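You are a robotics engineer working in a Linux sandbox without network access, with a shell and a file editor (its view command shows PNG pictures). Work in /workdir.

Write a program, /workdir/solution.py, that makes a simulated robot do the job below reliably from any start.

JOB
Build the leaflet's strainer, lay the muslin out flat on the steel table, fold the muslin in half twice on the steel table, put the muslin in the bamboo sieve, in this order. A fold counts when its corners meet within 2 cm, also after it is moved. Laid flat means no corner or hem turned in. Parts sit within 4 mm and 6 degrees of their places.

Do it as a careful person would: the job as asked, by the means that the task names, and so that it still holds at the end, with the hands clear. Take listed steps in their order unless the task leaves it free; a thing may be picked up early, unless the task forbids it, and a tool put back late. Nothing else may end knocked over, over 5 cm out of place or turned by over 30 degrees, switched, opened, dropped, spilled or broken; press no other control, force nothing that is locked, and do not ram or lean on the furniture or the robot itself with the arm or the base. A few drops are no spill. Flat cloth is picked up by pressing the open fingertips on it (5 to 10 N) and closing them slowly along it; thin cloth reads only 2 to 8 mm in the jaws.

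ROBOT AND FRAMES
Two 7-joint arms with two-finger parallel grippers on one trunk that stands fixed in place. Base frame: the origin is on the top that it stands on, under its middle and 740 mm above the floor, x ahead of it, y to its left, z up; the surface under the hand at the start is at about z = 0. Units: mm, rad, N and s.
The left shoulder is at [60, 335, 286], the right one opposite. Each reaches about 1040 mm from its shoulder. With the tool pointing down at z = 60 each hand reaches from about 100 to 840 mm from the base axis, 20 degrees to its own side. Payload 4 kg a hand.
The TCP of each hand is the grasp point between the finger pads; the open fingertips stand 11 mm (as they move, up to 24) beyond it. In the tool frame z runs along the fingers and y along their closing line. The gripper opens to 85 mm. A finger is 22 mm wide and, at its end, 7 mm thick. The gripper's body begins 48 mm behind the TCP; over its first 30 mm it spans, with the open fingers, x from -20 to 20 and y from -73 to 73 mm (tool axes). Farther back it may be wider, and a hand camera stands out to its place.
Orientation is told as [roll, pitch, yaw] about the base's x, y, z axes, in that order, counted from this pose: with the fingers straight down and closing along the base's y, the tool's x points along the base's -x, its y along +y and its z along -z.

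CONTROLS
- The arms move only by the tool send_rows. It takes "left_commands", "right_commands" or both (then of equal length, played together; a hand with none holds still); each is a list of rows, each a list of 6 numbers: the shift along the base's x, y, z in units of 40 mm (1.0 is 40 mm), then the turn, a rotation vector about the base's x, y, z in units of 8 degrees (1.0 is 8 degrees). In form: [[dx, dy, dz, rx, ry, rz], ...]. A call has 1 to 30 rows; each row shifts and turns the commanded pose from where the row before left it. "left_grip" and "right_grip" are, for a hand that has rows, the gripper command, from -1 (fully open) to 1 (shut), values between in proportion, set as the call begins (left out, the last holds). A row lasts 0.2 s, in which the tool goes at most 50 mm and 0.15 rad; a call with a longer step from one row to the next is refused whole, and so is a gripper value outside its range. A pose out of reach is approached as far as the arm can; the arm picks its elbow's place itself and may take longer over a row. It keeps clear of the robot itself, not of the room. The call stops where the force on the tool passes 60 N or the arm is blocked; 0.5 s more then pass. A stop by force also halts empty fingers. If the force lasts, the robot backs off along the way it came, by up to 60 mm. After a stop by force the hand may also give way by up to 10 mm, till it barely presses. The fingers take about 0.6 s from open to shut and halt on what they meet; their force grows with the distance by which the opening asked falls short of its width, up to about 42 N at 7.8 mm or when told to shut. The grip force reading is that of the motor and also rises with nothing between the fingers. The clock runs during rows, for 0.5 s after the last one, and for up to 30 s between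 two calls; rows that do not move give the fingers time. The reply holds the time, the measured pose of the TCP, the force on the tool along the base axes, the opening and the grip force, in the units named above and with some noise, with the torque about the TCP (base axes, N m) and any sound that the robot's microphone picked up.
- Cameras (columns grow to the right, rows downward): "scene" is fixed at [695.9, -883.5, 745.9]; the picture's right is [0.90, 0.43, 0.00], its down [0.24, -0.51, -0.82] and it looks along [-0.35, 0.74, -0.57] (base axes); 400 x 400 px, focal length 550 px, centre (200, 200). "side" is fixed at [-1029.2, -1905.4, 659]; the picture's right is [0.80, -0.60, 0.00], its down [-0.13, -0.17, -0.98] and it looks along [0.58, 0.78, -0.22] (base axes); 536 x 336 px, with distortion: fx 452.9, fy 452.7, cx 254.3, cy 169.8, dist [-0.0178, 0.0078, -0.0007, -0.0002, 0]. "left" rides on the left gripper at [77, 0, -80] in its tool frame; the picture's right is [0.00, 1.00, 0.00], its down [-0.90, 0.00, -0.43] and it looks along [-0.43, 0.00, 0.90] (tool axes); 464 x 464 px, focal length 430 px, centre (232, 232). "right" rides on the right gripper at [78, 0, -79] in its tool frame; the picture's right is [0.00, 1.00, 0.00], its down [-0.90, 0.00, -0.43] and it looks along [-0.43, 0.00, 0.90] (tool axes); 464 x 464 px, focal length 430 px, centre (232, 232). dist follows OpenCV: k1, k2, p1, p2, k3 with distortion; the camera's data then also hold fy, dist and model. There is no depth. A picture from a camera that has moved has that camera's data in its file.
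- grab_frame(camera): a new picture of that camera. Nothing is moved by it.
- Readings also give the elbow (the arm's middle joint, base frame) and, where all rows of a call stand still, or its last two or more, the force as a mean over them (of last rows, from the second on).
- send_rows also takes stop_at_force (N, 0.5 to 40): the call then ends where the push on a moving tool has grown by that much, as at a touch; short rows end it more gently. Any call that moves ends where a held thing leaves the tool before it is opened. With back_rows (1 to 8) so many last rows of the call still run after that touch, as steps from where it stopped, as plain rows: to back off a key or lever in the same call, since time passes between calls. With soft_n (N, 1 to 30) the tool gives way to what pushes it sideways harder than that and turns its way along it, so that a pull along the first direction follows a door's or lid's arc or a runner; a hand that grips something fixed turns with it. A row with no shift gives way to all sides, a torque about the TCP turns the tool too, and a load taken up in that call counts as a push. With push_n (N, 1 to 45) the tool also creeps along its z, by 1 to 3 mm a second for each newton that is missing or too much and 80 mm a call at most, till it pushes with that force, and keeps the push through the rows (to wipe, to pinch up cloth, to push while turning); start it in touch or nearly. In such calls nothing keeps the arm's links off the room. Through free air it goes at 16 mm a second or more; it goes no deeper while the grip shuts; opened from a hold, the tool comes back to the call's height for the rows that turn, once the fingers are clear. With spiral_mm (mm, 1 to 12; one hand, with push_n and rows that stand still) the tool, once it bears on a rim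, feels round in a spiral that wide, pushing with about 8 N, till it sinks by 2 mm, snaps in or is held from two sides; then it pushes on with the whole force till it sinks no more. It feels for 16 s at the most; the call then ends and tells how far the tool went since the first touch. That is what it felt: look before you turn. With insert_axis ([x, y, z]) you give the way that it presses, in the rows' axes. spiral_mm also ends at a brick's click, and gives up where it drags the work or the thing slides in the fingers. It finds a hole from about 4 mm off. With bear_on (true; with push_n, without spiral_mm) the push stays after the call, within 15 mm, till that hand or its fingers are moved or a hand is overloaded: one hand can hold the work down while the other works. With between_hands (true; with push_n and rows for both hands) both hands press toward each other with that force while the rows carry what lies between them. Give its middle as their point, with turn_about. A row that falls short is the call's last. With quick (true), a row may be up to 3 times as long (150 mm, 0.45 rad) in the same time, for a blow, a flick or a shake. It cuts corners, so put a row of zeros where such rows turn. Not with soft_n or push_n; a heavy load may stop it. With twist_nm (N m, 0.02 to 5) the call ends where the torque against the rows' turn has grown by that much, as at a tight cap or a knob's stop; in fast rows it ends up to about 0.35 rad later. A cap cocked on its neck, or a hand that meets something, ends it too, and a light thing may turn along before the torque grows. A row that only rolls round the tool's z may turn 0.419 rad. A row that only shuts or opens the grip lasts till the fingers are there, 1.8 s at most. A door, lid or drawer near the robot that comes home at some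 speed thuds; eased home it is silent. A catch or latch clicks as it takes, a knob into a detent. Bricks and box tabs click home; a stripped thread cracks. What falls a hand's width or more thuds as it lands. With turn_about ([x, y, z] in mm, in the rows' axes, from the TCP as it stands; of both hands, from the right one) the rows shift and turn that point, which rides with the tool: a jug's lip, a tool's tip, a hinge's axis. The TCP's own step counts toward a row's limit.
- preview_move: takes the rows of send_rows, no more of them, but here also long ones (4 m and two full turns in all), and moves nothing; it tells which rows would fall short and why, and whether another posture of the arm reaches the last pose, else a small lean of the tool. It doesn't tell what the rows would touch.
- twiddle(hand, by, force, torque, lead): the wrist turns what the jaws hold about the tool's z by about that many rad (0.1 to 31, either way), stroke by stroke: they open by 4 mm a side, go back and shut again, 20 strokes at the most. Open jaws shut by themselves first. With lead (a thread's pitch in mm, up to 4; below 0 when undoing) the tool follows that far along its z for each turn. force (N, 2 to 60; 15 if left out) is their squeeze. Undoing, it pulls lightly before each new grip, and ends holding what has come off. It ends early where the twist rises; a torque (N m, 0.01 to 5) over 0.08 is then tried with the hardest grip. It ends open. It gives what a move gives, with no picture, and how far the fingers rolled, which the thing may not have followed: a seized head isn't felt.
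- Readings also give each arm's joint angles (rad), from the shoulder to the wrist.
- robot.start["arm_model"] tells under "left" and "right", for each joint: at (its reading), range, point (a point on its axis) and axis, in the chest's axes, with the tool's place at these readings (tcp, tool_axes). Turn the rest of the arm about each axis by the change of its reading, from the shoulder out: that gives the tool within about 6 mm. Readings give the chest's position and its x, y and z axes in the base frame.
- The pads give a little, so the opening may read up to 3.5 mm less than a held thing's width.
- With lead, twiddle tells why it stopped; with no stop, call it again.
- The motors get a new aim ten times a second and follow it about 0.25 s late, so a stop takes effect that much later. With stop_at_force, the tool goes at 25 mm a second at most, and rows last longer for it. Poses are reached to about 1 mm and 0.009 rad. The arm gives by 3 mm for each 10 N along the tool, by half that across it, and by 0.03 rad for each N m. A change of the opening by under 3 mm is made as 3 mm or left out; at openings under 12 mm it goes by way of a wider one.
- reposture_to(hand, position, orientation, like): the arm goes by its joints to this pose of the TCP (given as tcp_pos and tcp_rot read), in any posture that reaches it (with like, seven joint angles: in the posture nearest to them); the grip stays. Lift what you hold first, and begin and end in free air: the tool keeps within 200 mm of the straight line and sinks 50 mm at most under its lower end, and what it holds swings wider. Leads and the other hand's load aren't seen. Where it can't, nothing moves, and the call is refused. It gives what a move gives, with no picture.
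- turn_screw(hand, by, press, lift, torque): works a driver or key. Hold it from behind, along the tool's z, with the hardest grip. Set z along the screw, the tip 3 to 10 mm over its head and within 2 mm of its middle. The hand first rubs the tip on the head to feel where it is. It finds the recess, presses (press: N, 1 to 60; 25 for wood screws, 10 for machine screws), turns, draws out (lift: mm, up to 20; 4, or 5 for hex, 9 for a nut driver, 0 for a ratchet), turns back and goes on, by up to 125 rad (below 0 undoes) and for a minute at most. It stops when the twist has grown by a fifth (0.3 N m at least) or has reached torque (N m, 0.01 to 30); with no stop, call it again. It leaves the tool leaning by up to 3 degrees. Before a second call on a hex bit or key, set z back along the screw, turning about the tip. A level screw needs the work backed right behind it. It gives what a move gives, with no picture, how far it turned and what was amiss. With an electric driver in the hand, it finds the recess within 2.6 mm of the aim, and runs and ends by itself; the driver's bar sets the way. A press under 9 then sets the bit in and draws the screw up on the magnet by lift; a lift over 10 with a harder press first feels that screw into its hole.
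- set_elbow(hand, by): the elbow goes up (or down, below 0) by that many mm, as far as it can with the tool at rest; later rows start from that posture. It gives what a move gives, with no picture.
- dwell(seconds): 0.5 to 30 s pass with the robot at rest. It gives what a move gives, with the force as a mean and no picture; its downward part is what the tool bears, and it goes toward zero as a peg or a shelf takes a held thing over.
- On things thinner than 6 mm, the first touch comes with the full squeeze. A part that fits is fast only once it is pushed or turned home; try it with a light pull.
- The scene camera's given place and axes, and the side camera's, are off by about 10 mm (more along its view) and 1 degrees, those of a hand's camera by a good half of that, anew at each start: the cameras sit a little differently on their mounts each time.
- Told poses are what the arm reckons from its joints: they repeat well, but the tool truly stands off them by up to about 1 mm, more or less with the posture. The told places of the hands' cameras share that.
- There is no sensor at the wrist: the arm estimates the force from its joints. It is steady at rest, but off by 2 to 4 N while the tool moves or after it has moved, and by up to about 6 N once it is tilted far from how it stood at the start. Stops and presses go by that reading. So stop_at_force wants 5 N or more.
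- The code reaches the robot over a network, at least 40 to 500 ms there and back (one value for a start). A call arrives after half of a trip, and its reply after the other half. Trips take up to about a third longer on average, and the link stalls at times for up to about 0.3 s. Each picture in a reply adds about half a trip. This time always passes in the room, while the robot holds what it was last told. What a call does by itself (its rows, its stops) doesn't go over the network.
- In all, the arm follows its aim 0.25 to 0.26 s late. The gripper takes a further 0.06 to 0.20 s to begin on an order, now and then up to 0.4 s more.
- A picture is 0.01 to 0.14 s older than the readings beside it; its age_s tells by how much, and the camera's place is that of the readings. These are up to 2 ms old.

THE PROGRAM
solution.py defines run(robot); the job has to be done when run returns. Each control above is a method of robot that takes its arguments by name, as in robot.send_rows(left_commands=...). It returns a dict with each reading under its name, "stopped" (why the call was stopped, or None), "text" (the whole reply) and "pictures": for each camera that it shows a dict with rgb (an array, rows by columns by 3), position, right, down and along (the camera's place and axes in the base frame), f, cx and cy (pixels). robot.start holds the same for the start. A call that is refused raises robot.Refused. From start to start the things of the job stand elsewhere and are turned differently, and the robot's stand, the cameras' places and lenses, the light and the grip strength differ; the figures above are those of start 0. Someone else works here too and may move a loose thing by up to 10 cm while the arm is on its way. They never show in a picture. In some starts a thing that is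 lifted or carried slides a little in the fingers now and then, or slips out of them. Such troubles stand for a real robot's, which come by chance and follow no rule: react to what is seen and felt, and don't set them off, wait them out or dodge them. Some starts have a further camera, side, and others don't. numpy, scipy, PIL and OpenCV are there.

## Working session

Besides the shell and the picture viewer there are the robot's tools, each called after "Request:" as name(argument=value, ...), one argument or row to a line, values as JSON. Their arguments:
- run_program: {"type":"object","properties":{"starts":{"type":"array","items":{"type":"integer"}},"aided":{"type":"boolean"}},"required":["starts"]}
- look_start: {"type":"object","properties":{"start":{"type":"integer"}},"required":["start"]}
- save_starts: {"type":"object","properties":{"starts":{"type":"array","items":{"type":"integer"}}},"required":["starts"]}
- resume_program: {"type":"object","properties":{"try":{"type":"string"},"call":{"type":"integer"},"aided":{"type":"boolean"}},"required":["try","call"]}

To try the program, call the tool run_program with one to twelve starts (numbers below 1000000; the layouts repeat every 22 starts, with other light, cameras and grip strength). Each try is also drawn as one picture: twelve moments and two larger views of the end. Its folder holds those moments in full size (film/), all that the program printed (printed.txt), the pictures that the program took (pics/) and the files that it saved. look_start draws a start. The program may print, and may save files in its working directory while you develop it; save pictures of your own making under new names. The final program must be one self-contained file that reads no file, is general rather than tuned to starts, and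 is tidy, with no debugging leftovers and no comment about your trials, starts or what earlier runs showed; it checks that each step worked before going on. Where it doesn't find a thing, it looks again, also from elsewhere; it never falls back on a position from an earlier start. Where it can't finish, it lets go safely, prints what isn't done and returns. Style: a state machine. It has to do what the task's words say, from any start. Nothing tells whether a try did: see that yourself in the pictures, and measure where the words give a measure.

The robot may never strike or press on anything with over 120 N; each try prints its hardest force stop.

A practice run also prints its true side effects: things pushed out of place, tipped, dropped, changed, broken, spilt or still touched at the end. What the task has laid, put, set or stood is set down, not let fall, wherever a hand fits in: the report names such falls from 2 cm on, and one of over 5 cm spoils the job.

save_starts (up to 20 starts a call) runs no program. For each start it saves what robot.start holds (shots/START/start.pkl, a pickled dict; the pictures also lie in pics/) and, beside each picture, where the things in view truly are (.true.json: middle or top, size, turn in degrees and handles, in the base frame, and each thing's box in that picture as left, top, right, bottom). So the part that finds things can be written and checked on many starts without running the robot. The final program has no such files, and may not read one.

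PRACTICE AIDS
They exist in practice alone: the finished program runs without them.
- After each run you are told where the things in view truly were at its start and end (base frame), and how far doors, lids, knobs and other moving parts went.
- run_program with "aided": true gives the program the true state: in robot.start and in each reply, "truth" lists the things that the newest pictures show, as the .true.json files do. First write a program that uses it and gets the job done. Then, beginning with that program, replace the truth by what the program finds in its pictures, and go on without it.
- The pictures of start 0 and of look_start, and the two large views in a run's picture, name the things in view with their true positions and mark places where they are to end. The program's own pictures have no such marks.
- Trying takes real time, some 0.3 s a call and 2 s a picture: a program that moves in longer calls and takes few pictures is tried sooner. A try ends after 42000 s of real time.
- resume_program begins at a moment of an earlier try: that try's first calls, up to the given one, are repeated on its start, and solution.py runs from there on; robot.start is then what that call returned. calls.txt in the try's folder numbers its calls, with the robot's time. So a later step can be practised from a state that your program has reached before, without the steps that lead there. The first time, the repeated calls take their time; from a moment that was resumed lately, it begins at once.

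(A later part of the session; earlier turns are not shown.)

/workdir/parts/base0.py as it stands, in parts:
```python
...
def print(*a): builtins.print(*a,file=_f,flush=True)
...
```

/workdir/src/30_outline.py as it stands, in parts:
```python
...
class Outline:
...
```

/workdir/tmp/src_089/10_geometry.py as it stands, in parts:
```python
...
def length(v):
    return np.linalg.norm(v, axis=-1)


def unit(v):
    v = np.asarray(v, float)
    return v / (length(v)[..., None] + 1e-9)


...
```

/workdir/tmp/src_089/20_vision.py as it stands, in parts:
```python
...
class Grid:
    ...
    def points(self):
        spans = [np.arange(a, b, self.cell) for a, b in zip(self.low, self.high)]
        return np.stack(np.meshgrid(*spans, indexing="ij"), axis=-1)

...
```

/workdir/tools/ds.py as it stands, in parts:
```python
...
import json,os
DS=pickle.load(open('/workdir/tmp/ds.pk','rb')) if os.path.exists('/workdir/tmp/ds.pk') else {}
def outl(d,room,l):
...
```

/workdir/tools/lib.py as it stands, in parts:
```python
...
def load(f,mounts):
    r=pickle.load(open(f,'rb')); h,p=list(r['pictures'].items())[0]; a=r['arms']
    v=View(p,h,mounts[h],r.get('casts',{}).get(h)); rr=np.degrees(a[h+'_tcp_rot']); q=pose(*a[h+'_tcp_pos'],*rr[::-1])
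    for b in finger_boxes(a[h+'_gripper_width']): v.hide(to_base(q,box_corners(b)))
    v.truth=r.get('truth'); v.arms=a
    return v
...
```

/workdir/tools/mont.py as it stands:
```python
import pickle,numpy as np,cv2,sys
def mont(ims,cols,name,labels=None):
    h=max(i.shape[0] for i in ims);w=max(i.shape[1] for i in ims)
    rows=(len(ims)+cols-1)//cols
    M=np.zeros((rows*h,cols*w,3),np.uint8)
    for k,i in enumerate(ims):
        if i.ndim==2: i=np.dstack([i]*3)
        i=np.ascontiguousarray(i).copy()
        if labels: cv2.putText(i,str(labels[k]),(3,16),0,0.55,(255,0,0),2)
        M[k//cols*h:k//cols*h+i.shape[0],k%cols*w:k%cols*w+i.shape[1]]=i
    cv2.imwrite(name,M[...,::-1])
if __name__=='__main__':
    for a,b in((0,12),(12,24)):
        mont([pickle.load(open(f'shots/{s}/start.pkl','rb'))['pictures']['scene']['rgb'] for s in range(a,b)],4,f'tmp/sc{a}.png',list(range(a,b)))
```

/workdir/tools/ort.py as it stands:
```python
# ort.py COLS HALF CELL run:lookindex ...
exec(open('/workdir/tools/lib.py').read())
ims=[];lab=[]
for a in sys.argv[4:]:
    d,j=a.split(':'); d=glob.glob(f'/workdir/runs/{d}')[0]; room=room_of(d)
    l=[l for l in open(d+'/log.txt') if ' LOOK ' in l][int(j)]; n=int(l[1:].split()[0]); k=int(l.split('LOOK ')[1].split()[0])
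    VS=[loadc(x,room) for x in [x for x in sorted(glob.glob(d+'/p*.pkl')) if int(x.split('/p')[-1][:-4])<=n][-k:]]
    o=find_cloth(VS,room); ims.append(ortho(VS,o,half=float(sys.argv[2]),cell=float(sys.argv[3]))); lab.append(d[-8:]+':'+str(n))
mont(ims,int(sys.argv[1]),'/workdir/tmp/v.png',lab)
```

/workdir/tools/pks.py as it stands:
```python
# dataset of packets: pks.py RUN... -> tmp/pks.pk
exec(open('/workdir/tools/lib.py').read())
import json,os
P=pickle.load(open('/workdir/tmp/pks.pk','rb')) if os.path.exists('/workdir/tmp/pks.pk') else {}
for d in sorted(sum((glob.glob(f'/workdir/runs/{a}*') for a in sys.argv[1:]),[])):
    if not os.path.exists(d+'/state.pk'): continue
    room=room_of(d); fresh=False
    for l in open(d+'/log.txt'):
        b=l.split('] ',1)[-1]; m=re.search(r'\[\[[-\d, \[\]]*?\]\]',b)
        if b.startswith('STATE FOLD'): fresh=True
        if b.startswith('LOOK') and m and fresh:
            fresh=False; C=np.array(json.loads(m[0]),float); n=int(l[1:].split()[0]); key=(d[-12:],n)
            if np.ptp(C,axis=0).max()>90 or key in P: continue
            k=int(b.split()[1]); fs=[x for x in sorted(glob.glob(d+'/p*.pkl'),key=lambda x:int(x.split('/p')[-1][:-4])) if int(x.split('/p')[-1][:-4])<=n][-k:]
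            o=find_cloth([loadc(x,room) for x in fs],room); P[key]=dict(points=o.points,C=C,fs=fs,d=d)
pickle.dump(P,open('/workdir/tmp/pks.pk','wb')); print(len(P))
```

```bash
cd /workdir; python3 tools/fs.py 092
```

```text
== 92_start176  !ot between the fingers !s now the measured one r288 .22 LAY@135T .87 sm..... .85 LAY@182Hq .95
   F@199#1 g4.0,1.9 .48<13/13,13/13> x[1,-10,6,4] tu .49<12/12,12/12>
   F@224#2 g5.6,2.9 P .48<14/14,10/11> x[3,4,-3,-6]
   F@235#2 g8.3,2.9 P .48<15/15,10/11> x[0,4,-4,-5]
   F@248#2 g3.5,5.6 P .48<15/16,6/8> x[2,5,-5,-8]
   F@259#2 g6.1,3.2 P .48<15/15,6/8> x[0,4,-4,-8]
   F@272#2 g6.1,2.9 P .48<15/15,6/8> x[0,5,-9,-6]
   F@285#2 g3.2,2.9 .25<17/18> x10,16 UN@300 .78 LAY@319H .95
   F@334#1 g7.2,1.9 P .94<297/297,286/286>
   F@348#1 g6.1,2.9 .48<26/26,36/48> x[7,6,13,-21] tu .49<25/26,29/42> UN@377 .33 LAY@391T .58 LAY@405H .94 sm.. .95
   F@438#1 g1.9,1.9 .47<3/10,9/14> x[1,-18,-1,3] tu .48<2/10,9/14>
   F@466#2 g4.0,4.5 .23<29/31> x9,16 UN@486 .63 LAY@501H .69 LAY@516H .93 sm... .92
   F@560#1 g6.4,2.4 .48<17/26,29/29> x[-2,16,0,1] UN@575 .29 LAY@589T .24 LAY@604T .27 r5059
== 92_start178  r295 .22 LAY@118Tq .74 LAY@132H .94 sm.... .94 sm.. .94
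   F@188#1 g1.6,1.9 .47<2/2,6/6> x[0,2,1,-2] tu .48<2/2,7/7>
   F@215#2 g3.5,3.5 .24<7/13> x4,3 PRESS@232. .24<9/11> x6,7 rise10,16 r1580
   ST@248 g2.9 END<5/10> r1912 r1912
== 92_start179  r291 .22 LAY@118T .54 LAY@135H .93 sm.. .93
   F@166#1 g8.1,2.1 P .92<297/297,294/294>
   F@177#1 g2.1,2.1 .47<7/9,11/11> x[-1,-12,-2,1] tu .48<7/10,10/10>
   F@202#2 g2.8,3.7 .24<15/15> x4,5 PRESS@219. .24<14/14> x8,10 rise8,17 r1490
   ST@236 g2.8 END<9/13> r1749 r1749
== 92_start180  !s now the measured one !thing above the batten r449 .24 LAY@165T .76 LAY@180Hq .96
   F@195#1 g2.0,2.0 .49<9/12,3/3> x[-3,1,4,0] tu .49<9/12,3/3>
   F@220#2 g3.1,4.1 .25<13/17> x8,12 PRESS@235. .25<15/16> x9,15 UN@243 .37 LAY@258T .59 LAY@274H .96
   F@289#1 g7.5,6.1 P .94<292/292,296/296> sm.. .96<310/310,295/295>
   F@315#1 g2.0,1.7 .49<11/14,4/9> x[0,0,0,-1] tu .48<10/13,4/9>
   F@341#2 g3.7,4.4 .26<39/39> x15,26 UN@358 .26 LAY@373T .32 LAY@387T .52 LAY@403H .95 sm.... .88 sm...... .95
   F@479#1 g2.0,2.0 .47<2/8,5/5> x[-6,1,0,-10] tu .47<3/8,6/6>
   F@506#2 g3.1,4.4 .24<16/16> x5,8 PRESS@523. .24<16/16> x4,5 rise5,10 r4775
   ST@539 g2.7 END<18/18> r5105 r5105
== 92_start181  r298 .23 LAY@118T .81 sm...... .96
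   F@170#1 g2.0,2.0 .49<11/11,4/4> x[-5,4,4,2] tu .5<11/11,3/3>
   F@198#2 g3.2,2.8 .25<15/15> x5,9 PRESS@216. .25<8/9> x8,13 rise5,17 r1494
   ST@233 g2.8 END<11/11> r1759 r1759
== 92_start182  !ot between the fingers r373 .22 LAY@160Tq .56 LAY@175H .93 sm.. .93 sm.. .93
   F@220#1 g2.3,2.0 .47<11/13,6/13> x[1,0,9,-14] tu .47<10/11,6/13>
   F@247#2 g2.9,3.6 .25<11/14> x12,16 UN@264 .47 LAY@279T .91 sm..... .96
   F@325#1 g1.6,2.0 .49<8/9,2/2> x[-3,2,6,1] tu .46<8/9,2/2>
   F@351#2 g3.6,4.0 .25<11/13> x8,15 UN@368 !t in view on the table END<128/128> ! END<128/128> ! END<128/128> ! END<128/128> ! END<128/128> ! END<128/128> ! END<128/128> ! END<128/128> ! END<128/128> ! END<128/128> ! END<128/128> ! END<128/128> ! END<128/128> ! END<128/128> ! END<128/128> ! END<128/128> ! END<128/128> ! END<128/128> ! END<128/128> ! END<128/128> ! r3145
== 92_start183  r302 .27 LAY@123T !ot between the fingers .29 LAY@138T .38 LAY@153T .74 LAY@167H !s now the measured one .72 LAY@178H .76 LAY@192T .8 LAY@207H .78 LAY@222Tq .92 sm...... .94 sm. .87 LAY@281Hf .95 sm... .97
   F@317#1 g1.8,1.8 .49<8/10,3/3> x[2,1,2,0] tu .49<8/10,3/3>
   F@342#2 g3.5,4.5 !ell short of its place END<6/16> .24<6/16> x5,1 PRESS@365. .24<6/14> x3,1 rise15,16 r3088
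   ST@382 g2.8 END<7/15> r3327 r3342
== 92_start184  !s now the measured one r336 .23 LAY@144T .69 LAY@160H .98 sm.. .96
   F@191#1 g1.5,2.0 .49<3/4,2/2> x[0,1,2,1] tu .49<4/4,1/1>
   F@218#2 g4.4,3.2 .25<9/10> x5,10 PRESS@233. .25<7/7> x5,9 rise9,13 r1492
   ST@249 g2.7 END<12/13> r1765 r1765
== 92_start185  !s now the measured one !en is not where it was !s now the measured one !oose batten is in view ! ! ! ! ! ! ! ! ! ! ! r628
== 92_start186  r294 .21 LAY@120T .84 LAY@136H .92 sm...... .91 sm...... .89 SH@226 .91 LAY@236Hfq .91 sm.... .88 sm...... .88 LAY@314Hf .91 sm.... .92 sm... .76 LAY@374H .92 sm.... .9 sm.... .9 LAY@439Hf .92 sm.... .92 sm..... .92 LAY@513Hf .92 sm... .9 sm..... .9 LAY@578Hfq .91 sm.... .9 r5193
== 92_start187  r283 .23 LAY@117T .67 LAY@133H .88 sm..... .94 sm. .95 LAY@187Hf .96 sm.. .96
   F@218#1 g2.1,1.6 .48<12/13,22/23> x[1,0,4,0] tu .5<12/12,21/22>
   F@244#2 g3.7,8.5 P .49<13/13,23/24> x[-3,8,-12,2] UN@257 .21 LAY@271T .51 LAY@285H .88 sm..... .87 sm...... .86 LAY@368Hfq !ot between the fingers .87 sm..... .9 sm..... .91 LAY@445Hf !s now the measured one .9 sm.. .91 sm..... .91 sm..... .91 LAY@542Hf .93 sm.. .94
   F@575#1 g2.1,1.6 .48<14/15,8/9> x[-5,2,9,-9] tu .49<14/15,9/9>
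   F@600#2 g4.8,2.3 .24<31/32> x9,15 UN@617 .6 r5410
== 92_start188  !ot between the fingers r310 .25 LAY@138T .67 LAY@154H .77 LAY@169H .92 sm.... .95
   F@208#1 g1.6,1.6 .48<2/2,4/5> x[0,3,-2,2] tu .48<2/2,4/4>
   F@233#2 g7.2,6.4 P .47<2/2,4/4> x[-8,0,-4,2]
   F@246#2 g4.8,3.5 .24<6/11> x9,6 PRESS@263. .23<6/8> x4,-1 rise10,13 r1720
   ST@279 g2.9 END<11/12> r2005 r2005
```

```bash
cd /workdir; grep LOOK runs/092_start186/log.txt | cut -c1-250 | sed 's/  */ /g' | sed -n '3,14p'; python3 tools/ort.py 4 235 1.2 092_start186:1 092_start186:2 092_start186:3 092_start186:4 092_start186:6 092_start186:9 092_start186:12 092_start186:15 092_start187:11 092_start187:13 092_start187:15 092_start187:18
```

```text
[151 t360 r743] LOOK 2 0.92 [313.9 301. 299.6 297.7] [ 8.2 18.9 14.1 8.5] [294.4 245.5] [([[434, 97, 16], [149, 90, 1], [137, 396, 1], [439, 379, 2]], 16.0, 0.92, [282, 285, 302, 306, 409, 422])]
[186 t474 r1102] LOOK 2 0.91 [311. 298.4 298.8 299.8] [11.6 12.9 17.7 8.5] [294.7 241.6] [([[455, 100, 15], [158, 82, 1], [137, 391, 1], [434, 377, 2]], 15.0, 0.91, [278, 297, 298, 310, 404, 431])]
[226 t584 r1416] LOOK 6 0.89 [309. 288. 297.4 298.5] [ 7.9 15. 13.2 8.6] [341.7 294.2] [([[486, 161, 18], [194, 138, 12], [192, 440, 1], [484, 438, 2]], 18.0, 0.9, [277, 292, 293, 302, 406, 417])]
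[236 t604 r1450] LOOK 2 0.91 [300.2 300.8 302.8 310.6] [15.7 22.7 8.7 6.4] [290.4 253.2] [([[437, 121, 18], [143, 95, 12], [139, 397, 1], [433, 397, 2]], 18.0, 0.91, [276, 294, 295, 302, 407, 419])]
[249 t634 r1548] LOOK 2 0.91 [301.6 294.2 313.8 299.8] [ 7.5 20.2 17. 6.5] [325.6 191.8] [([[515, 253, 7], [267, 401, 10], [122, 138, 3], [385, 0, 10]], 16.0, 0.92, [284, 289, 297, 300, 409, 418])]
[272 t706 r1776] LOOK 2 0.88 [292.1 306.3 301.2 288.5] [20.4 14.8 7.9 10.4] [354.9 199.8] [([[544, 294, 4], [285, 397, 11], [156, 125, 3], [444, 29, 7]], 14.0, 0.89, [279, 283, 301, 304, 401, 423])]
[314 t823 r2089] LOOK 6 0.88 [282.3 289.9 310.3 300.1] [ 7.5 20. 13.2 7.5] [373.2 161.1] [([[568, 244, 3], [299, 360, 11], [178, 81, 3], [467, -22, 8]], 21.0, 0.9, [285, 293, 304, 307, 417, 423])]
[329 t868 r2344] LOOK 2 0.91 [293.5 294.4 313.9 301.5] [ 8. 17.3 8.3 7.3] [293.1 233.8] [([[143, 77, 6], [129, 374, 8], [442, 382, 1], [414, 117, 12]], 18.0, 0.9, [267, 274, 297, 313, 384, 427])]
[355 t951 r2617] LOOK 2 0.92 [300.3 293.9 308.2 305.4] [ 8.5 16.9 7.9 8. ] [295.5 226.3] [([[149, 66, 11], [137, 373, 8], [447, 374, 1], [432, 69, 18]], 20.0, 0.93, [283, 306, 307, 310, 424, 429])]
[374 t1005 r2837] LOOK 2 0.76 [241.5 296.5 325.8 246.8] [20.6 21.9 9. 18.4] [309.3 215.6] [([[213, 51, 11], [152, 353, 6], [463, 326, 1], [396, 29, 1]], 33.0, 0.77, [185, 304, 308, 312, 372, 406])]
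[388 t1039 r2974] LOOK 2 0.92 [294.5 302. 306.1 311.3] [13.9 15.8 8.3 9.1] [294.9 243.5] [([[431, 87, 13], [148, 91, 3], [148, 399, 1], [449, 368, 20]], 21.0, 0.92, [282, 283, 303, 308, 409, 421])]
[415 t1118 r3184] LOOK 2 0.9 [302.6 306.7 295.6 295.9] [ 8.7 8.9 10.3 8.3] [319.6 236.6] [([[481, 95, 13], [188, 77, 7], [165, 385, 1], [458, 372, 22]], 22.0, 0.91, [278, 294, 294, 309, 400, 429])]
```

View /workdir/tmp/v.png

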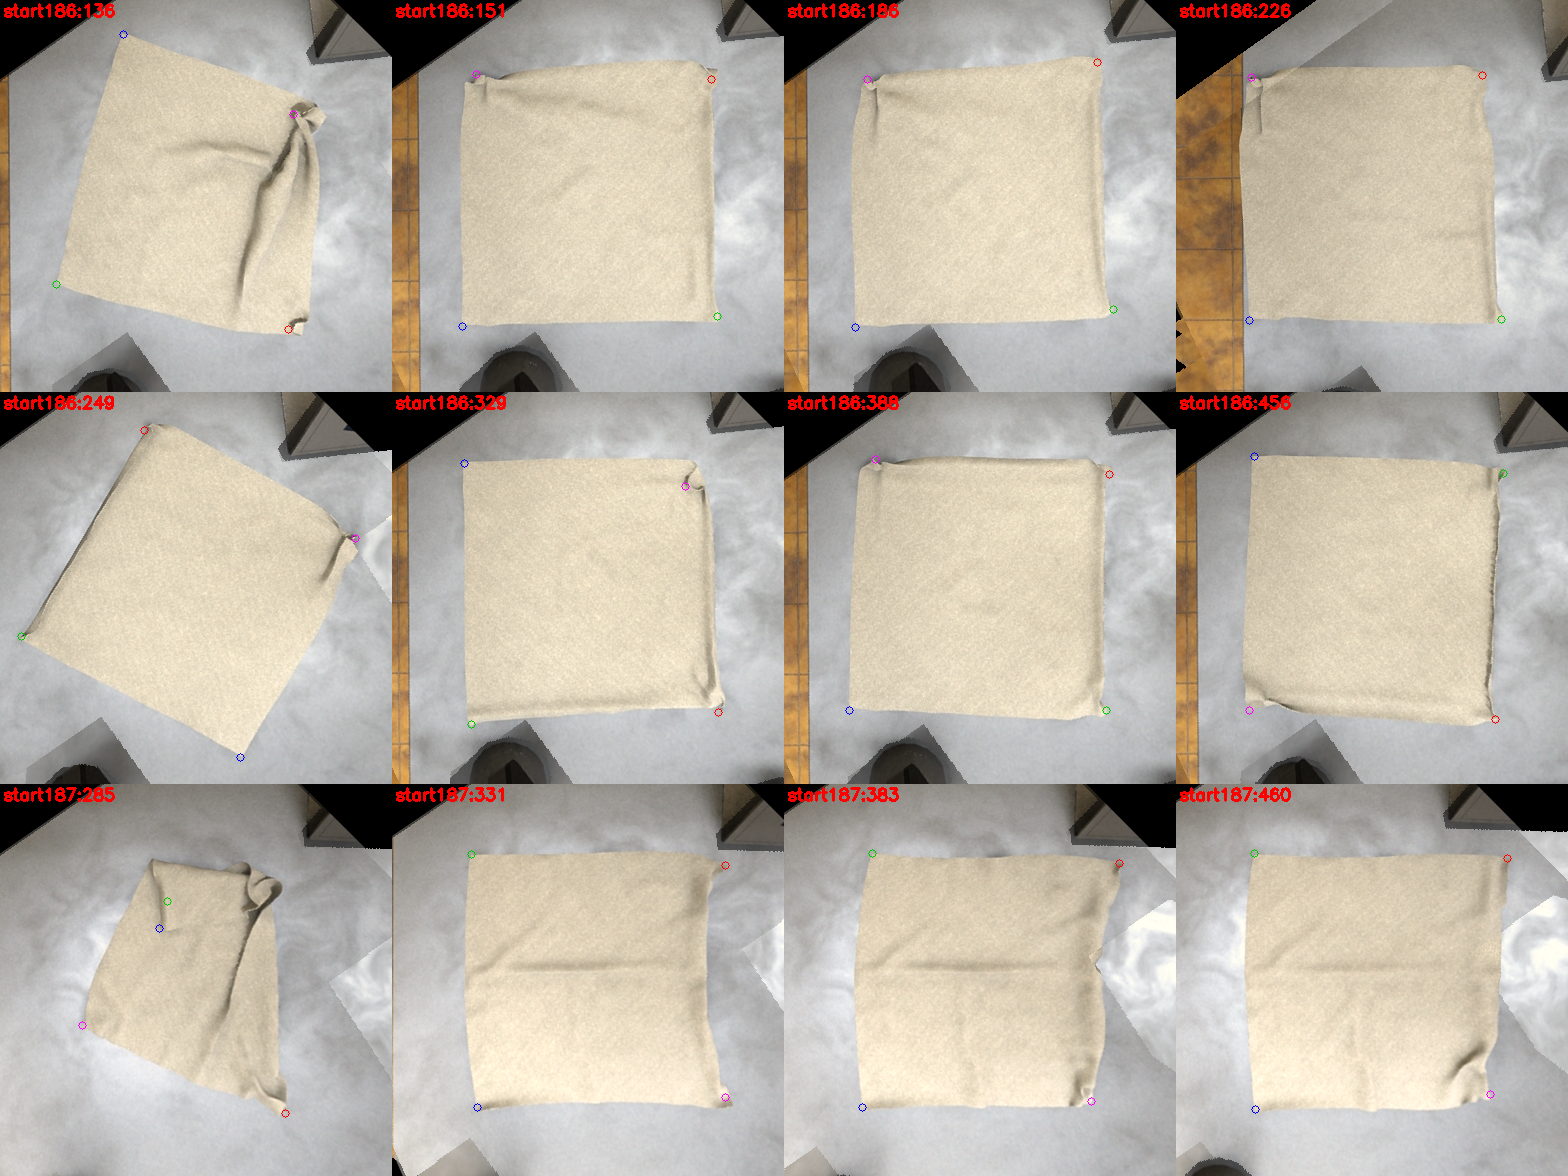

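```bash
cd /workdir; grep -E 'stroke|PASS' runs/092_start186/log.txt | sed 's/the force on the tool.*tool got//; s/  */ /g' | cut -c1-200 | head -28; echo; grep -c '] stroke' runs/092*/log.txt | tr '\n' ' '; grep -c '] stroke stopped' runs/092*/log.txt | cut -d: -f2 | tr '\n' ' '; echo; sed -n '/^\[368/,/^\[400/p' runs/092_start182/log.txt | cut -c1-250 | head -20; sed -n '/^\[167/,/^\[178/p' runs/092_start183/log.txt | cut -c1-250;  sed -n '/^\[350/,/^\[362/p' runs/092_start183/log.txt | cut -c1-250 | head
```

```text
[151 t360 r743] PASS 0
[156 t380 r794] stroke None right [157.8 170.7 24. 361.2 0. 0. ] [-0.6 0.3 2.8 -0.1 0. -0.1] [0.9 0.5 1.5] [ 2.6 0.1 12.6]
[161 t393 r840] stroke None right [434.1 190.4 24. 363.9 0. 0. ] [ 0.1 0.7 2.7 -0.1 0.1 0.1] [0.8 0.5 1.2] [-0.6 -0.8 13.2]
[166 t410 r900] stroke None left [379.1 117.3 24. 90.4 0. 0. ] [0.8 0.2 2.5 0.4 0.2 0.1] [ 0.9 0.3 -0.4] [ 1.2 -2.4 11.5]
[171 t424 r945] stroke None left [358.9 386.2 25.7 84.9 6. 6. ] [-0.4 -0.2 2.3 0.1 0.1 0.1] [ 1.4 -0.5 -0.1] [ 1.2 -3.3 10.7]
[177 t445 r1017] stroke None left [430.2 317. 24. 183.9 0. 0. ] [0.7 0.1 2.7 0.3 0. 0.1] [1.8 1.3 0.5] [ 1.1 -1.4 12.2]
[182 t469 r1090] stroke None left [166.3 314.4 27.5 199.2 -24. -24. ] [-0.5 0.4 2.9 -0.1 0.3 -0.1] [ 2. -0.7 -1.3] [ 1.3 -3.5 10.6]
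[186 t474 r1102] PASS 1
[191 t492 r1147] stroke None right [410.4 141.7 24. 389.6 0. 0. ] [ 0. -0.2 2.7 -0. -0. -0.3] [2. 0.1 1.5] [ 1.8 -0.2 12.8]
[196 t507 r1186] stroke None right [438.4 180.3 24. 363.8 0. 0. ] [-0.8 -1.4 2.4 0.3 0. -0.3] [0.7 0.8 0.4] [ 0.9 0.7 11.2]
[201 t522 r1222] stroke stopped in row 15 (left hand): left [387.9 341.3 24. 137.4 0. 0. ] [-21.4 -21.9 1.6 -0.1 0. 0.9] [-1.9 -3.9 2.2] [4.9 2.8 9.7]
[206 t538 r1276] stroke None left [350.2 379.1 25.7 271.1 -6. -6. ] [-0.8 0.3 2.2 0.3 -0.1 -0. ] [ 1. -0.2 -0.1] [ 1.7 -2.6 11.5]
[211 t554 r1342] stroke None left [426.5 303.9 24. 183.8 0. 0. ] [ 0.7 -1.1 2.3 0.3 -0.1 0. ] [ 0.7 -0.8 1.6] [ 1.2 -2.1 11.8]
[216 t574 r1402] stroke None left [219.3 383.8 27.3 259.1 -18. -12. ] [ 0.2 1.3 1.8 0.4 -0.1 -0.3] [ 2.7 -1.3 -1. ] [ 0.4 -2. 11.7]
[249 t634 r1548] PASS 0
[253 t651 r1596] stroke None right [416.4 82. 25. 336.3 -6. 0. ] [ 0.6 0.5 3. 0.1 -0.1 0. ] [2.2 0.3 0.4] [ 0.2 0.7 13. ]
[258 t669 r1639] stroke None right [317. 46.1 24.7 240.1 0. -6. ] [-0.7 -1.4 2.5 0.2 0. -0.1] [ 1.7 -0.1 1.7] [ 0.7 0.6 13. ]
[263 t684 r1695] stroke None left [458.9 262.4 24. 59.1 0. 0. ] [ 0.3 -0.8 1.9 0.1 0. -0.1] [2.3 0.3 0.6] [ 1.3 -3. 11.7]
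[268 t701 r1762] stroke stopped in row 24 (left hand): left [470.4 165.1 24. 156.3 0. 0. ] [-15. -26.4 2.1 -0.1 -0.3 0.5] [-1.3 -3. 1.5] [ 4.8 3.9 11.8]
[272 t706 r1776] PASS 1
[277 t723 r1822] stroke None right [398.3 85.4 24. 381.4 0. 0. ] [-0.2 -0.1 2.6 0.4 0. 0.3] [1.2 2.3 1. ] [ 2.1 0.3 11.9]
[282 t738 r1872] stroke None right [453.8 108.4 24.7 333.3 0. 6. ] [-0.5 -1.2 2.7 -0.1 -0.2 -0.1] [2.5 0.5 2. ] [ 1. 1.4 12.4]
[288 t765 r1937] stroke None right [339.6 67.4 25.7 237.5 -6. -6. ] [ 1.6 0.7 3.9 0.3 -0. -0.1] [1. 0.2 0.8] [ 1.8 1.2 12.3]
[294 t782 r1977] stroke None left [495. 248.1 24. 110.4 0. 0. ] [ 0.7 1.2 2.6 0.2 0.1 -0.1] [2.4 1.2 1.3] [-0.2 -2.3 12. ]
[299 t797 r2027] stroke None left [503.4 194.8 24. 153.3 0. 0. ] [ 0.1 -0.8 2. 0. -0.1 0.1] [1.5 0.4 1.2] [ 0.6 -2.2 11.8]
[304 t812 r2075] stroke None right [244.7 94.1 24. 249.5 0. 0. ] [-0.9 0.1 1.3 -0. -0.1 0.3] [ 2. -1.2 1.2] [ 0.3 1.5 11.9]
[329 t868 r2344] PASS 0
[333 t884 r2399] stroke None right [229.6 94.7 24. 271.8 0. 0. ] [-1.1 -0.8 1.9 0.2 -0.2 -0.1] [ 3. -1.4 -0.6] [ 0.6 1.1 12.4]

runs/092_start176/log.txt:10 runs/092_start178/log.txt:7 runs/092_start179/log.txt:3 runs/092_start180/log.txt:14 runs/092_start181/log.txt:7 runs/092_start182/log.txt:9 runs/092_start183/log.txt:11 runs/092_start184/log.txt:3 runs/092_start185/log.txt:0 runs/092_start186/log.txt:58 runs/092_start187/log.txt:43 runs/092_start188/log.txt:5 1 0 0 1 0 0 0 0 0 5 1 2 
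[368 t862 r2594] LOOK 2 0.25 [155.1 161.9 163.2 154.1] [10.8  9.6  6.8  9.4] [401.2 305.7] [([[484, 383, 1], [475, 380, 10], [476, 380, 11], [480, 373, 1]], 18.0, 0.26, [1, 11, 12, 13, 13, 13])]
[368 t862 r2594] EXCESS [3.3 7.  8.  3.2]
[368 t862 r2594] STATE UNFOLD
[368 t862 r2594] UNFOLD -1.43 ({'left': ([447.6, 350.4,  24. , 312.6,   0. ,   0. ])}, (([310., 251.]), 270))
[370 t870 r2600]    ! reposture_to []
[372 t876 r2608] off [([ 0.1, -0.4])]
[373 t878 r2629] off [([1.8, 0.4])]
[374 t879 r2647] pinched [0.8] [([3.4, 0.6])]
[376 t886 r2706]    ! send_rows ['stopped in row 24 (left hand): the held thing left the tool; the commanded pose is now the measured one']
[380 t896 r2723] STATE ASSESS
[392 t907 r2738] SETBACK the muslin is not in view on the table
[393 t911 r2741] STATE VERIFY
[395 t914 r2744] END None [([[293, 571, -739], [370, 577, -730], [388, 604, -739], [289, 523, -739]], -690.0, 0.3, [34, 48, 78, 98, 101, 128])]
[395 t914 r2744] STATE ASSESS
[407 t926 r2759] SETBACK the muslin is not in view on the table
[408 t930 r2763] STATE VERIFY
[410 t933 r2766] END None [([[293, 571, -739], [370, 577, -730], [388, 604, -739], [289, 523, -739]], -690.0, 0.3, [34, 48, 78, 98, 101, 128])]
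[410 t933 r2766] STATE ASSESS
[422 t946 r2781] SETBACK the muslin is not in view on the table
[423 t950 r2784] STATE VERIFY
[167 t389 r911] LOOK 2 0.74 [243.1 269.6 323.9 264. ] [ 8.8 14.9 25.5  8.2] [310.5 233.4] [([[378, 142, 10], [446, 360, 13], [152, 337, 3], [209, 121, 1]], 22.0, 0.74, [171, 223, 228, 295, 299, 337])]
[167 t389 r911] STATE LAY_OUT
[167 t389 r911] PAIR [(0.97), (1.36), (1.72)]
[167 t389 r912] GRASP 0 False  270 [310. 248.]
[169 t398 r922] off [([ 0.7, -3.8]), ([ 0.6, -3.9])]
[170 t400 r932]    ! send_rows ['the left forearm leant on something, up to 16 N']
[170 t400 r932] off [([1.2, 3.4]), ([0.2, 2.1])]
[171 t403 r954]    ! send_rows ['the right forearm leant on something, up to 60 N', 'hardest press of base, trunk or arm so far: 61 N', 'stops so far: 1', 'stopped in row 1 (right hand): the arm was blocked (forearm on the other arm); the commanded p
[171 t403 r954] SETBACK stopped in row 1 (right hand): the arm was blocked (forearm on the other arm); the commanded pose is now the measured one
[172 t404 r963]    ! send_rows ['the right forearm leant on something, up to 5 N', 'hardest press of base, trunk or arm so far: 61 N', 'stops so far: 1']
[173 t406 r972]    ! send_rows ['hardest press of base, trunk or arm so far: 61 N', 'stops so far: 1']
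[174 t407 r977]    ! send_rows ['hardest press of base, trunk or arm so far: 61 N', 'stops so far: 1']
[175 t412 r981]    ! send_rows ['hardest press of base, trunk or arm so far: 61 N', 'stops so far: 1']
[175 t412 r981] STATE ASSESS
[176 t415 r985]    ! send_rows ['hardest press of base, trunk or arm so far: 61 N', 'stops so far: 1']
[178 t415 r986] LOOK 2 0.72 [241.2 271.9 313.7 251.3] [15.  12.  23.6  9.2] [299.5 234.1] [([[363, 138, 11], [432, 357, 13], [142, 336, 1], [187, 134, 5]], 22.0, 0.73, [176, 207, 230, 291, 297, 331])]
[350 t877 r2853]    ! send_rows ['hardest press of base, trunk or arm so far: 61 N', 'stops so far: 1']
[351 t880 r2886]    ! send_rows ['hardest press of base, trunk or arm so far: 61 N', 'stops so far: 1']
[352 t885 r2943]    ! send_rows ['hardest press of base, trunk or arm so far: 61 N', 'stops so far: 1']
[353 t886 r2955]    ! send_rows ['hardest press of base, trunk or arm so far: 61 N', 'stops so far: 1']
[354 t888 r2961]    ! send_rows ['hardest press of base, trunk or arm so far: 61 N', 'stops so far: 1']
[355 t889 r2962]    ! send_rows ['hardest press of base, trunk or arm so far: 61 N', 'stops so far: 1']
[355 t889 r2962] STATE ASSESS
[356 t897 r2969]    ! send_rows ['hardest press of base, trunk or arm so far: 61 N', 'stops so far: 1']
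[357 t898 r2970]    ! send_rows ['right hand out of reach, approached as far as the arm can: row 1 (row 1: joint 6, 7 at its end (1 is at the shoulder); short by 3.0 mm and 0.05 rad)', 'hardest press of base, trunk or arm so far: 61 N', 'stops so far
[358 t900 r2972]    ! reposture_to ['hardest press of base, trunk or arm so far: 61 N', 'stops so far: 1']
```

```bash
cd /workdir; cat tools/moved.py; python3 - <<'E'
import pickle,glob,numpy as np
for d in ('180','181','187'):
    last=None
    for f in sorted(glob.glob(f'runs/092_start{d}/p*.pkl')):
        r=pickle.load(open(f,'rb'))
        for t in r.get('truth') or []:
            if 'leaflet' in t['name']:
                if last is not None and np.abs(np.subtract(last,t['centre'])).max()>1: print(d,lf[-8:],f[-8:],last,t['centre'])
                last=t['centre']; lf=f
E
cat tools/zoom.py | head -20
```

```text
# reports when the pan / seated parts / leaflet changed place (aided runs)
import pickle,glob,sys,numpy as np
for d in sys.argv[1:]:
    last={}; out=[]
    for f in sorted(glob.glob(d+'/p*.pkl'),key=lambda f:int(f.split('/p')[-1][:-4])):
        for t in pickle.load(open(f,'rb')).get('truth') or []:
            if 'centre' in t and (t['name'] in('blue syrup pan','strainer leaflet') or t['name']=='bamboo sieve' and 100<t['centre'][2]<106):
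                v=np.array(t['centre']+[t['yaw']%90 if abs(t['yaw']%90-45)<25 else (t['yaw']+45)%90-45]); n=t['name'].split()[-1]
                if n in last and np.abs(v-last[n]).max()>1.1: out.append(f"{f.split('/p')[-1][:-4]}:{n}{(v-last[n]).astype(int).tolist()}"); last[n]=v
                last.setdefault(n,v)
    if out: print(d,*out)
180 p419.pkl p443.pkl [591.0, -132.0, 133.0] [593.0, -148.0, 133.0]
181 p133.pkl p169.pkl [577.0, -129.0, 133.0] [578.0, -131.0, 133.0]
187 p560.pkl p574.pkl [605.0, -160.0, 133.0] [603.0, -179.0, 133.0]
# zoom.py COLS run:call:corner ...  (both views before that call, around the true corner)
exec(open('/workdir/tools/lib.py').read())
ims=[];lab=[]
for a in sys.argv[2:]:
    d,n,k=a.split(':')
    for f in [f for f in sorted(glob.glob(f'runs/{d}/p*.pkl')) if int(f.split('/p')[-1][:-4])<=int(n)][-2:]:
        v=loadp(f); c=np.array(tr(v,'muslin')[0]['own_corners'][int(k)]); G=Grid(tuple(c[:2]-55),tuple(c[:2]+55),0.4)
        im=np.clip(sample(v.balanced,v.project(at_height(G.points,2))),0,255); im=np.clip((im-im.mean())*1.8+150,0,255).astype(np.uint8)[::-1,::-1]; ims.append(im); lab.append(a[9:]+' z%d'%c[2])
mont(ims,int(sys.argv[1]),'tmp/v.png',lab)
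```

```bash
cd /workdir; python3 tools/ds.py 092; sed -i "s/if b.startswith('STATE FOLD'): fresh=True/if b.startswith(('STATE FOLD','STATE PRESS')): fresh=True/" tools/pks.py; python3 tools/pks.py 092; cat > tmp/an9.py <<'E'
exec(open('/workdir/tools/lib.py').read())
PK=pickle.load(open('/workdir/tmp/pks.pk','rb')); DS=pickle.load(open('/workdir/tmp/ds.pk','rb'))
f=lambda a:str(np.round(a).astype(int).tolist()).replace(' ','')
rows=[]
for key,e in PK.items():
    if key[0][:3]<'079': continue
    o=Outline(e['points'],[]); C=e['C']; X=o.extremes; k=length(X-C[:,:2].mean(0)).argmin(); X=np.roll(X,-k,axis=0)
    ex=length(np.roll(X,-1,axis=0)-X)-154; D=C[:,None]-C
    A=unit(X[0]-X[[1,3]]); L=np.c_[(C[:,:2]-X[0])@A.T,C[:,2]]; L=L[np.argsort(L[:,2])]
    S=[(kk[1],s) for kk,s in DS.items() if kk[0]==key[0] and kk[1]<key[1] and s['k']==1]
    if not S: continue
    n,s=S[-1]; so=Outline(s['o0'][0],[]); Y=so.extremes; Y=np.roll(Y,-(Y@[-1,1]).argmax(),axis=0); sx=length(np.roll(Y,-1,axis=0)-Y)-[315,154,315,154]
    rows.append((length(D[...,:2]).max(),length(D).max(),key[0][-3:]+('p' if key[1]-n>21 else ' '),f(ex),'bl',f(length(o.points[:,None]-X).min(0)),'dg',f(length(X[:2]-X[2:])-218),'S',f(sx),f(L)))
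for r in sorted(rows): print(round(r[0]),round(r[1]),*r[2:])
E
python3 tmp/an9.py
```

```text
97
3 14 196  [5,4,5,-1] bl [3,1,4,3] dg [3,6] S [-3,-1,-6,5] [[-2,-2,1],[-2,0,2],[-4,-2,12],[-1,-1,15]]
5 9 147  [5,-2,5,0] bl [4,2,7,3] dg [0,5] S [-3,1,-1,2] [[-3,-4,4],[2,-3,5],[-2,0,7],[-1,-3,13]]
5 12 159  [4,1,4,4] bl [6,3,10,6] dg [2,6] S [0,-1,-4,1] [[-4,-7,1],[0,-6,2],[-2,-6,10],[1,-6,12]]
9 15 169  [5,1,1,2] bl [4,2,6,2] dg [2,4] S [0,2,-4,2] [[-4,-3,1],[-3,-1,2],[-1,-1,7],[0,-9,13]]
12 12 151  [5,2,3,6] bl [6,2,3,2] dg [7,5] S [2,-2,5,2] [[-2,-11,1],[-6,0,4],[-1,-7,6],[0,-7,9]]
13 13 165  [7,5,0,5] bl [8,3,5,3] dg [10,2] S [-2,1,0,1] [[-7,-3,4],[-6,-10,5],[-1,-10,9],[-11,-3,12]]
14 14 159  [10,5,1,4] bl [10,2,3,2] dg [8,5] S [2,1,-1,1] [[0,-10,6],[-11,-5,7],[-1,-11,7],[-9,0,8]]
14 16 148  [2,-2,2,3] bl [4,3,2,2] dg [-1,4] S [-4,0,-1,-1] [[0,-11,1],[-7,1,3],[-2,-2,14],[-3,-3,15]]
14 29 160  [6,-1,0,-4] bl [8,2,2,2] dg [2,-2] S [-4,1,-4,1] [[0,-10,1],[-8,1,6],[-2,-9,8],[-10,-6,28]]
15 29 153  [7,-5,9,-1] bl [10,7,9,1] dg [-3,10] S [1,3,-5,2] [[-14,2,1],[-4,-7,2],[-5,-7,18],[-7,-11,26]]
16 16 162  [6,1,1,3] bl [7,2,2,2] dg [5,3] S [2,-1,1,-1] [[0,-12,5],[-9,1,8],[-7,-6,13],[-5,-3,15]]
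16 21 171  [8,1,2,-4] bl [5,2,3,2] dg [3,2] S [-3,-1,-11,-4] [[-15,-8,4],[1,-6,5],[-9,-3,14],[-6,-4,23]]
17 20 161  [10,0,2,3] bl [8,2,4,2] dg [4,6] S [-3,1,0,3] [[2,-14,1],[1,-13,2],[-3,-7,7],[-10,-2,12]]
18 21 170  [8,2,4,3] bl [5,2,3,9] dg [6,5] S [2,0,0,-5] [[1,-3,1],[2,-14,1],[-10,0,13],[-7,-2,15]]
19 19 154  [10,6,-2,12] bl [12,2,4,2] dg [11,6] S [2,2,-3,2] [[-1,-14,1],[-1,-16,2],[-9,-15,4],[-11,-1,4]]
19 20 163  [7,1,1,8] bl [11,4,2,2] dg [5,6] S [-1,-2,-3,0] [[-2,-17,1],[-4,-18,2],[-9,0,6],[-7,-18,13]]
19 22 149  [5,3,4,12] bl [10,2,4,3] dg [11,7] S [-1,2,-3,4] [[-9,0,4],[-2,-14,7],[2,-16,11],[-3,-17,17]]
20 20 177  [11,4,2,9] bl [11,2,3,5] dg [10,8] S [-2,0,-3,5] [[2,-12,1],[0,-13,2],[-10,-1,10],[-4,-20,13]]
20 25 175  [8,3,4,0] bl [5,1,4,4] dg [7,2] S [0,1,0,-4] [[1,-7,1],[1,-4,6],[-18,0,16],[-7,-3,22]]
22 23 142  [14,1,5,5] bl [5,5,4,3] dg [9,8] S [0,2,-8,2] [[1,-7,1],[1,-5,4],[-21,-4,6],[-11,-2,8]]
23 23 144  [14,2,13,2] bl [4,3,3,11] dg [11,11] S [1,11,-5,8] [[-23,-3,1],[-1,-2,8],[-4,-1,10],[-24,-3,11]]
24 27 157  [15,-1,3,11] bl [15,3,3,3] dg [11,9] S [1,-2,5,2] [[-15,0,1],[-1,-19,1],[-3,-18,2],[-19,-20,19]]
26 27 146  [6,5,2,15] bl [16,3,4,3] dg [13,6] S [-3,2,2,-2] [[-15,-3,2],[0,-22,5],[-1,-25,5],[-7,-25,15]]
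27 27 167  [10,2,4,10] bl [10,5,10,9] dg [9,8] S [-3,2,2,1] [[-10,-10,1],[-8,-12,5],[-10,-3,9],[1,-27,12]]
36 36 166  [21,7,1,10] bl [20,5,5,3] dg [21,5] S [-1,0,-1,-1] [[-18,-13,1],[-19,-5,3],[1,-33,5],[-29,-26,11]]
43 43 168  [14,4,1,14] bl [16,5,4,5] dg [15,9] S [-4,2,1,1] [[0,-22,1],[1,-40,2],[-9,-11,4],[-19,-3,5]]
45 46 158  [20,2,2,26] bl [27,4,2,7] dg [24,10] S [-3,-2,0,4] [[-15,-26,1],[-6,-31,1],[-17,-26,1],[-37,-4,9]]
46 47 150  [27,-6,6,8] bl [10,5,9,8] dg [9,15] S [0,-3,3,10] [[2,-25,3],[-7,-4,6],[-16,-1,9],[-40,-7,10]]Traceback (most recent call last):
  File "/workdir/tools/ds.py", line 10, in <module>
    on=None; C0=None; room=room_of(d)
                           ~~~~~~~^^^
  File "<string>", line 23, in room_of
FileNotFoundError: [Errno 2] No such file or directory: '/workdir/runs/092_start185/state.pk'
```

```bash
cd /workdir; ls; wc -l src/*; cat tools/mk.sh; cat tmp/r_full.py; cat src/shim.py
```

```text
log.txt
parts
pics
runs
shots
solution.py
src
start0
tmp
tools
   107 src/10_geometry.py
   320 src/20_vision.py
   160 src/30_outline.py
   359 src/40_motion.py
   305 src/50_strainer.py
   279 src/60_courses.py
   453 src/65_muslin.py
   163 src/70_job.py
    43 src/shim.py
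  2189 total
#!/bin/bash
cd /workdir; cat src/[1-7]*.py src/shim.py "$@" > solution.py; python3 -c "import solution"
def run(robot):
  try:
    k=int(np.sum(robot.start['pictures']['scene']['rgb'][::50,::50]))
    var=dict(); V.update(var); note('VAR',var)
    job=Job(Spy(robot)); a,f,n=job.states[State.ASSESS]
    def assess():
        s=a(); M=job.muslin
        if time.time()-_T0>(5000 if M.folds==0 else 6000): print('TIME LIMIT'); return State.DONE
        return s
    job.states[State.ASSESS]=(assess,f,70); job.run()
  except Exception as e: note(traceback.format_exc()); print('EXC',e)

# ---- practice shim
import re, pickle, time, builtins, traceback, sys
np.set_printoptions(precision=1,suppress=True,linewidth=250)
_f=open('log.txt','w'); _T0=time.time()
class Spy:
    n=0; t=0; truth={}
    def __init__(s,r):
        s.r=r; s.Refused=r.Refused; s.start=r.start
        if 'left_tcp_pos' not in s.start: s.start=r.dwell(seconds=0.5)
        s.last=s.start
    def __getattr__(s,name):
        def call(**k):
            r=getattr(s.r,name)(**k); Spy.n+=1
            if r.get('truth'): Spy.truth=r['truth']
            if name=='grab_frame':
                fr=sys._getframe(1).f_locals.get('self')
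                pickle.dump(dict(r,arms={a:b for a,b in s.last.items() if a!='pictures'},mounts=getattr(fr,'mounts',None),casts=getattr(fr,'casts',{})),open(f'p{Spy.n:03d}.pkl','wb'))
            elif 'left_tcp_pos' in r:
                s.last=r; Spy.t=r['t']
                extra=[l for l in r['text'].split('\n') if not l.startswith(('left_','right_','t:','chest','left joints','right joints')) and 'as much as was asked' not in l]
                if extra or name!='send_rows': note('   !',name,str(extra)[:260])
            return r
        return call
def note(*a): builtins.print(f'[{Spy.n} t{Spy.t:.0f} r{time.time()-_T0:.0f}]',*[round(float(x),2) if isinstance(x,(float,np.floating)) else re.sub(r'(\.\d\d)\d+',r'\1',re.sub(r'np.float\d+|array|\n','',str(x))) for x in a],file=_f,flush=True)
def true(name):
    return [(t['centre'],t['yaw'],t['tilt']) if name!='muslin' else (np.array(t['own_corners'],int).tolist(),t['top_z'],t['lies_open'],sorted(round(float(length(np.subtract(a,b)))) for a,b in itertools.combinations(t['own_corners'],2))) for t in Spy.truth if name in t['name'] and 'centre' in t]
def rel(name,poses,way,corners):
    T=[t['own_corners'] for t in Spy.truth if t['name']=='muslin']
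    if not T: return
    C=np.array(T[0]); out=[]
    for h,p in poses.items():
        f=fingertips(p); o=across(way)*np.sign((f-corners.mean(axis=0))@across(way))
        out+=[f"{h[0]}{i}({(q[:2]-f)@way:.0f},{(q[:2]-f)@o:.0f},{q[2]:.0f})" for i,q in enumerate(C) if length(q[:2]-f)<110]
    note('rel',name,*out)
def snap(arms,name,poses):
    if Spy.truth:
        for h in poses: arms.look(h)
        T=true('muslin'); note('snap',name,T and T[0][0],T and T[0][1:])
def keep(job):
    arms,S,room=job.arms,job.strainer,job.room; note('BUILT')
    pickle.dump(dict(mounts=arms.mounts,casts=arms.casts,leaflet=S.leaflet.pose,pan=S.pan.pose,sieve=S.parts[SIEVE][0].pose,table=(room.wall,room.right_edge,room.left_edge)),open('state.pk','wb'))
V=dict(flip=0,edge=0.5,press=0)
```

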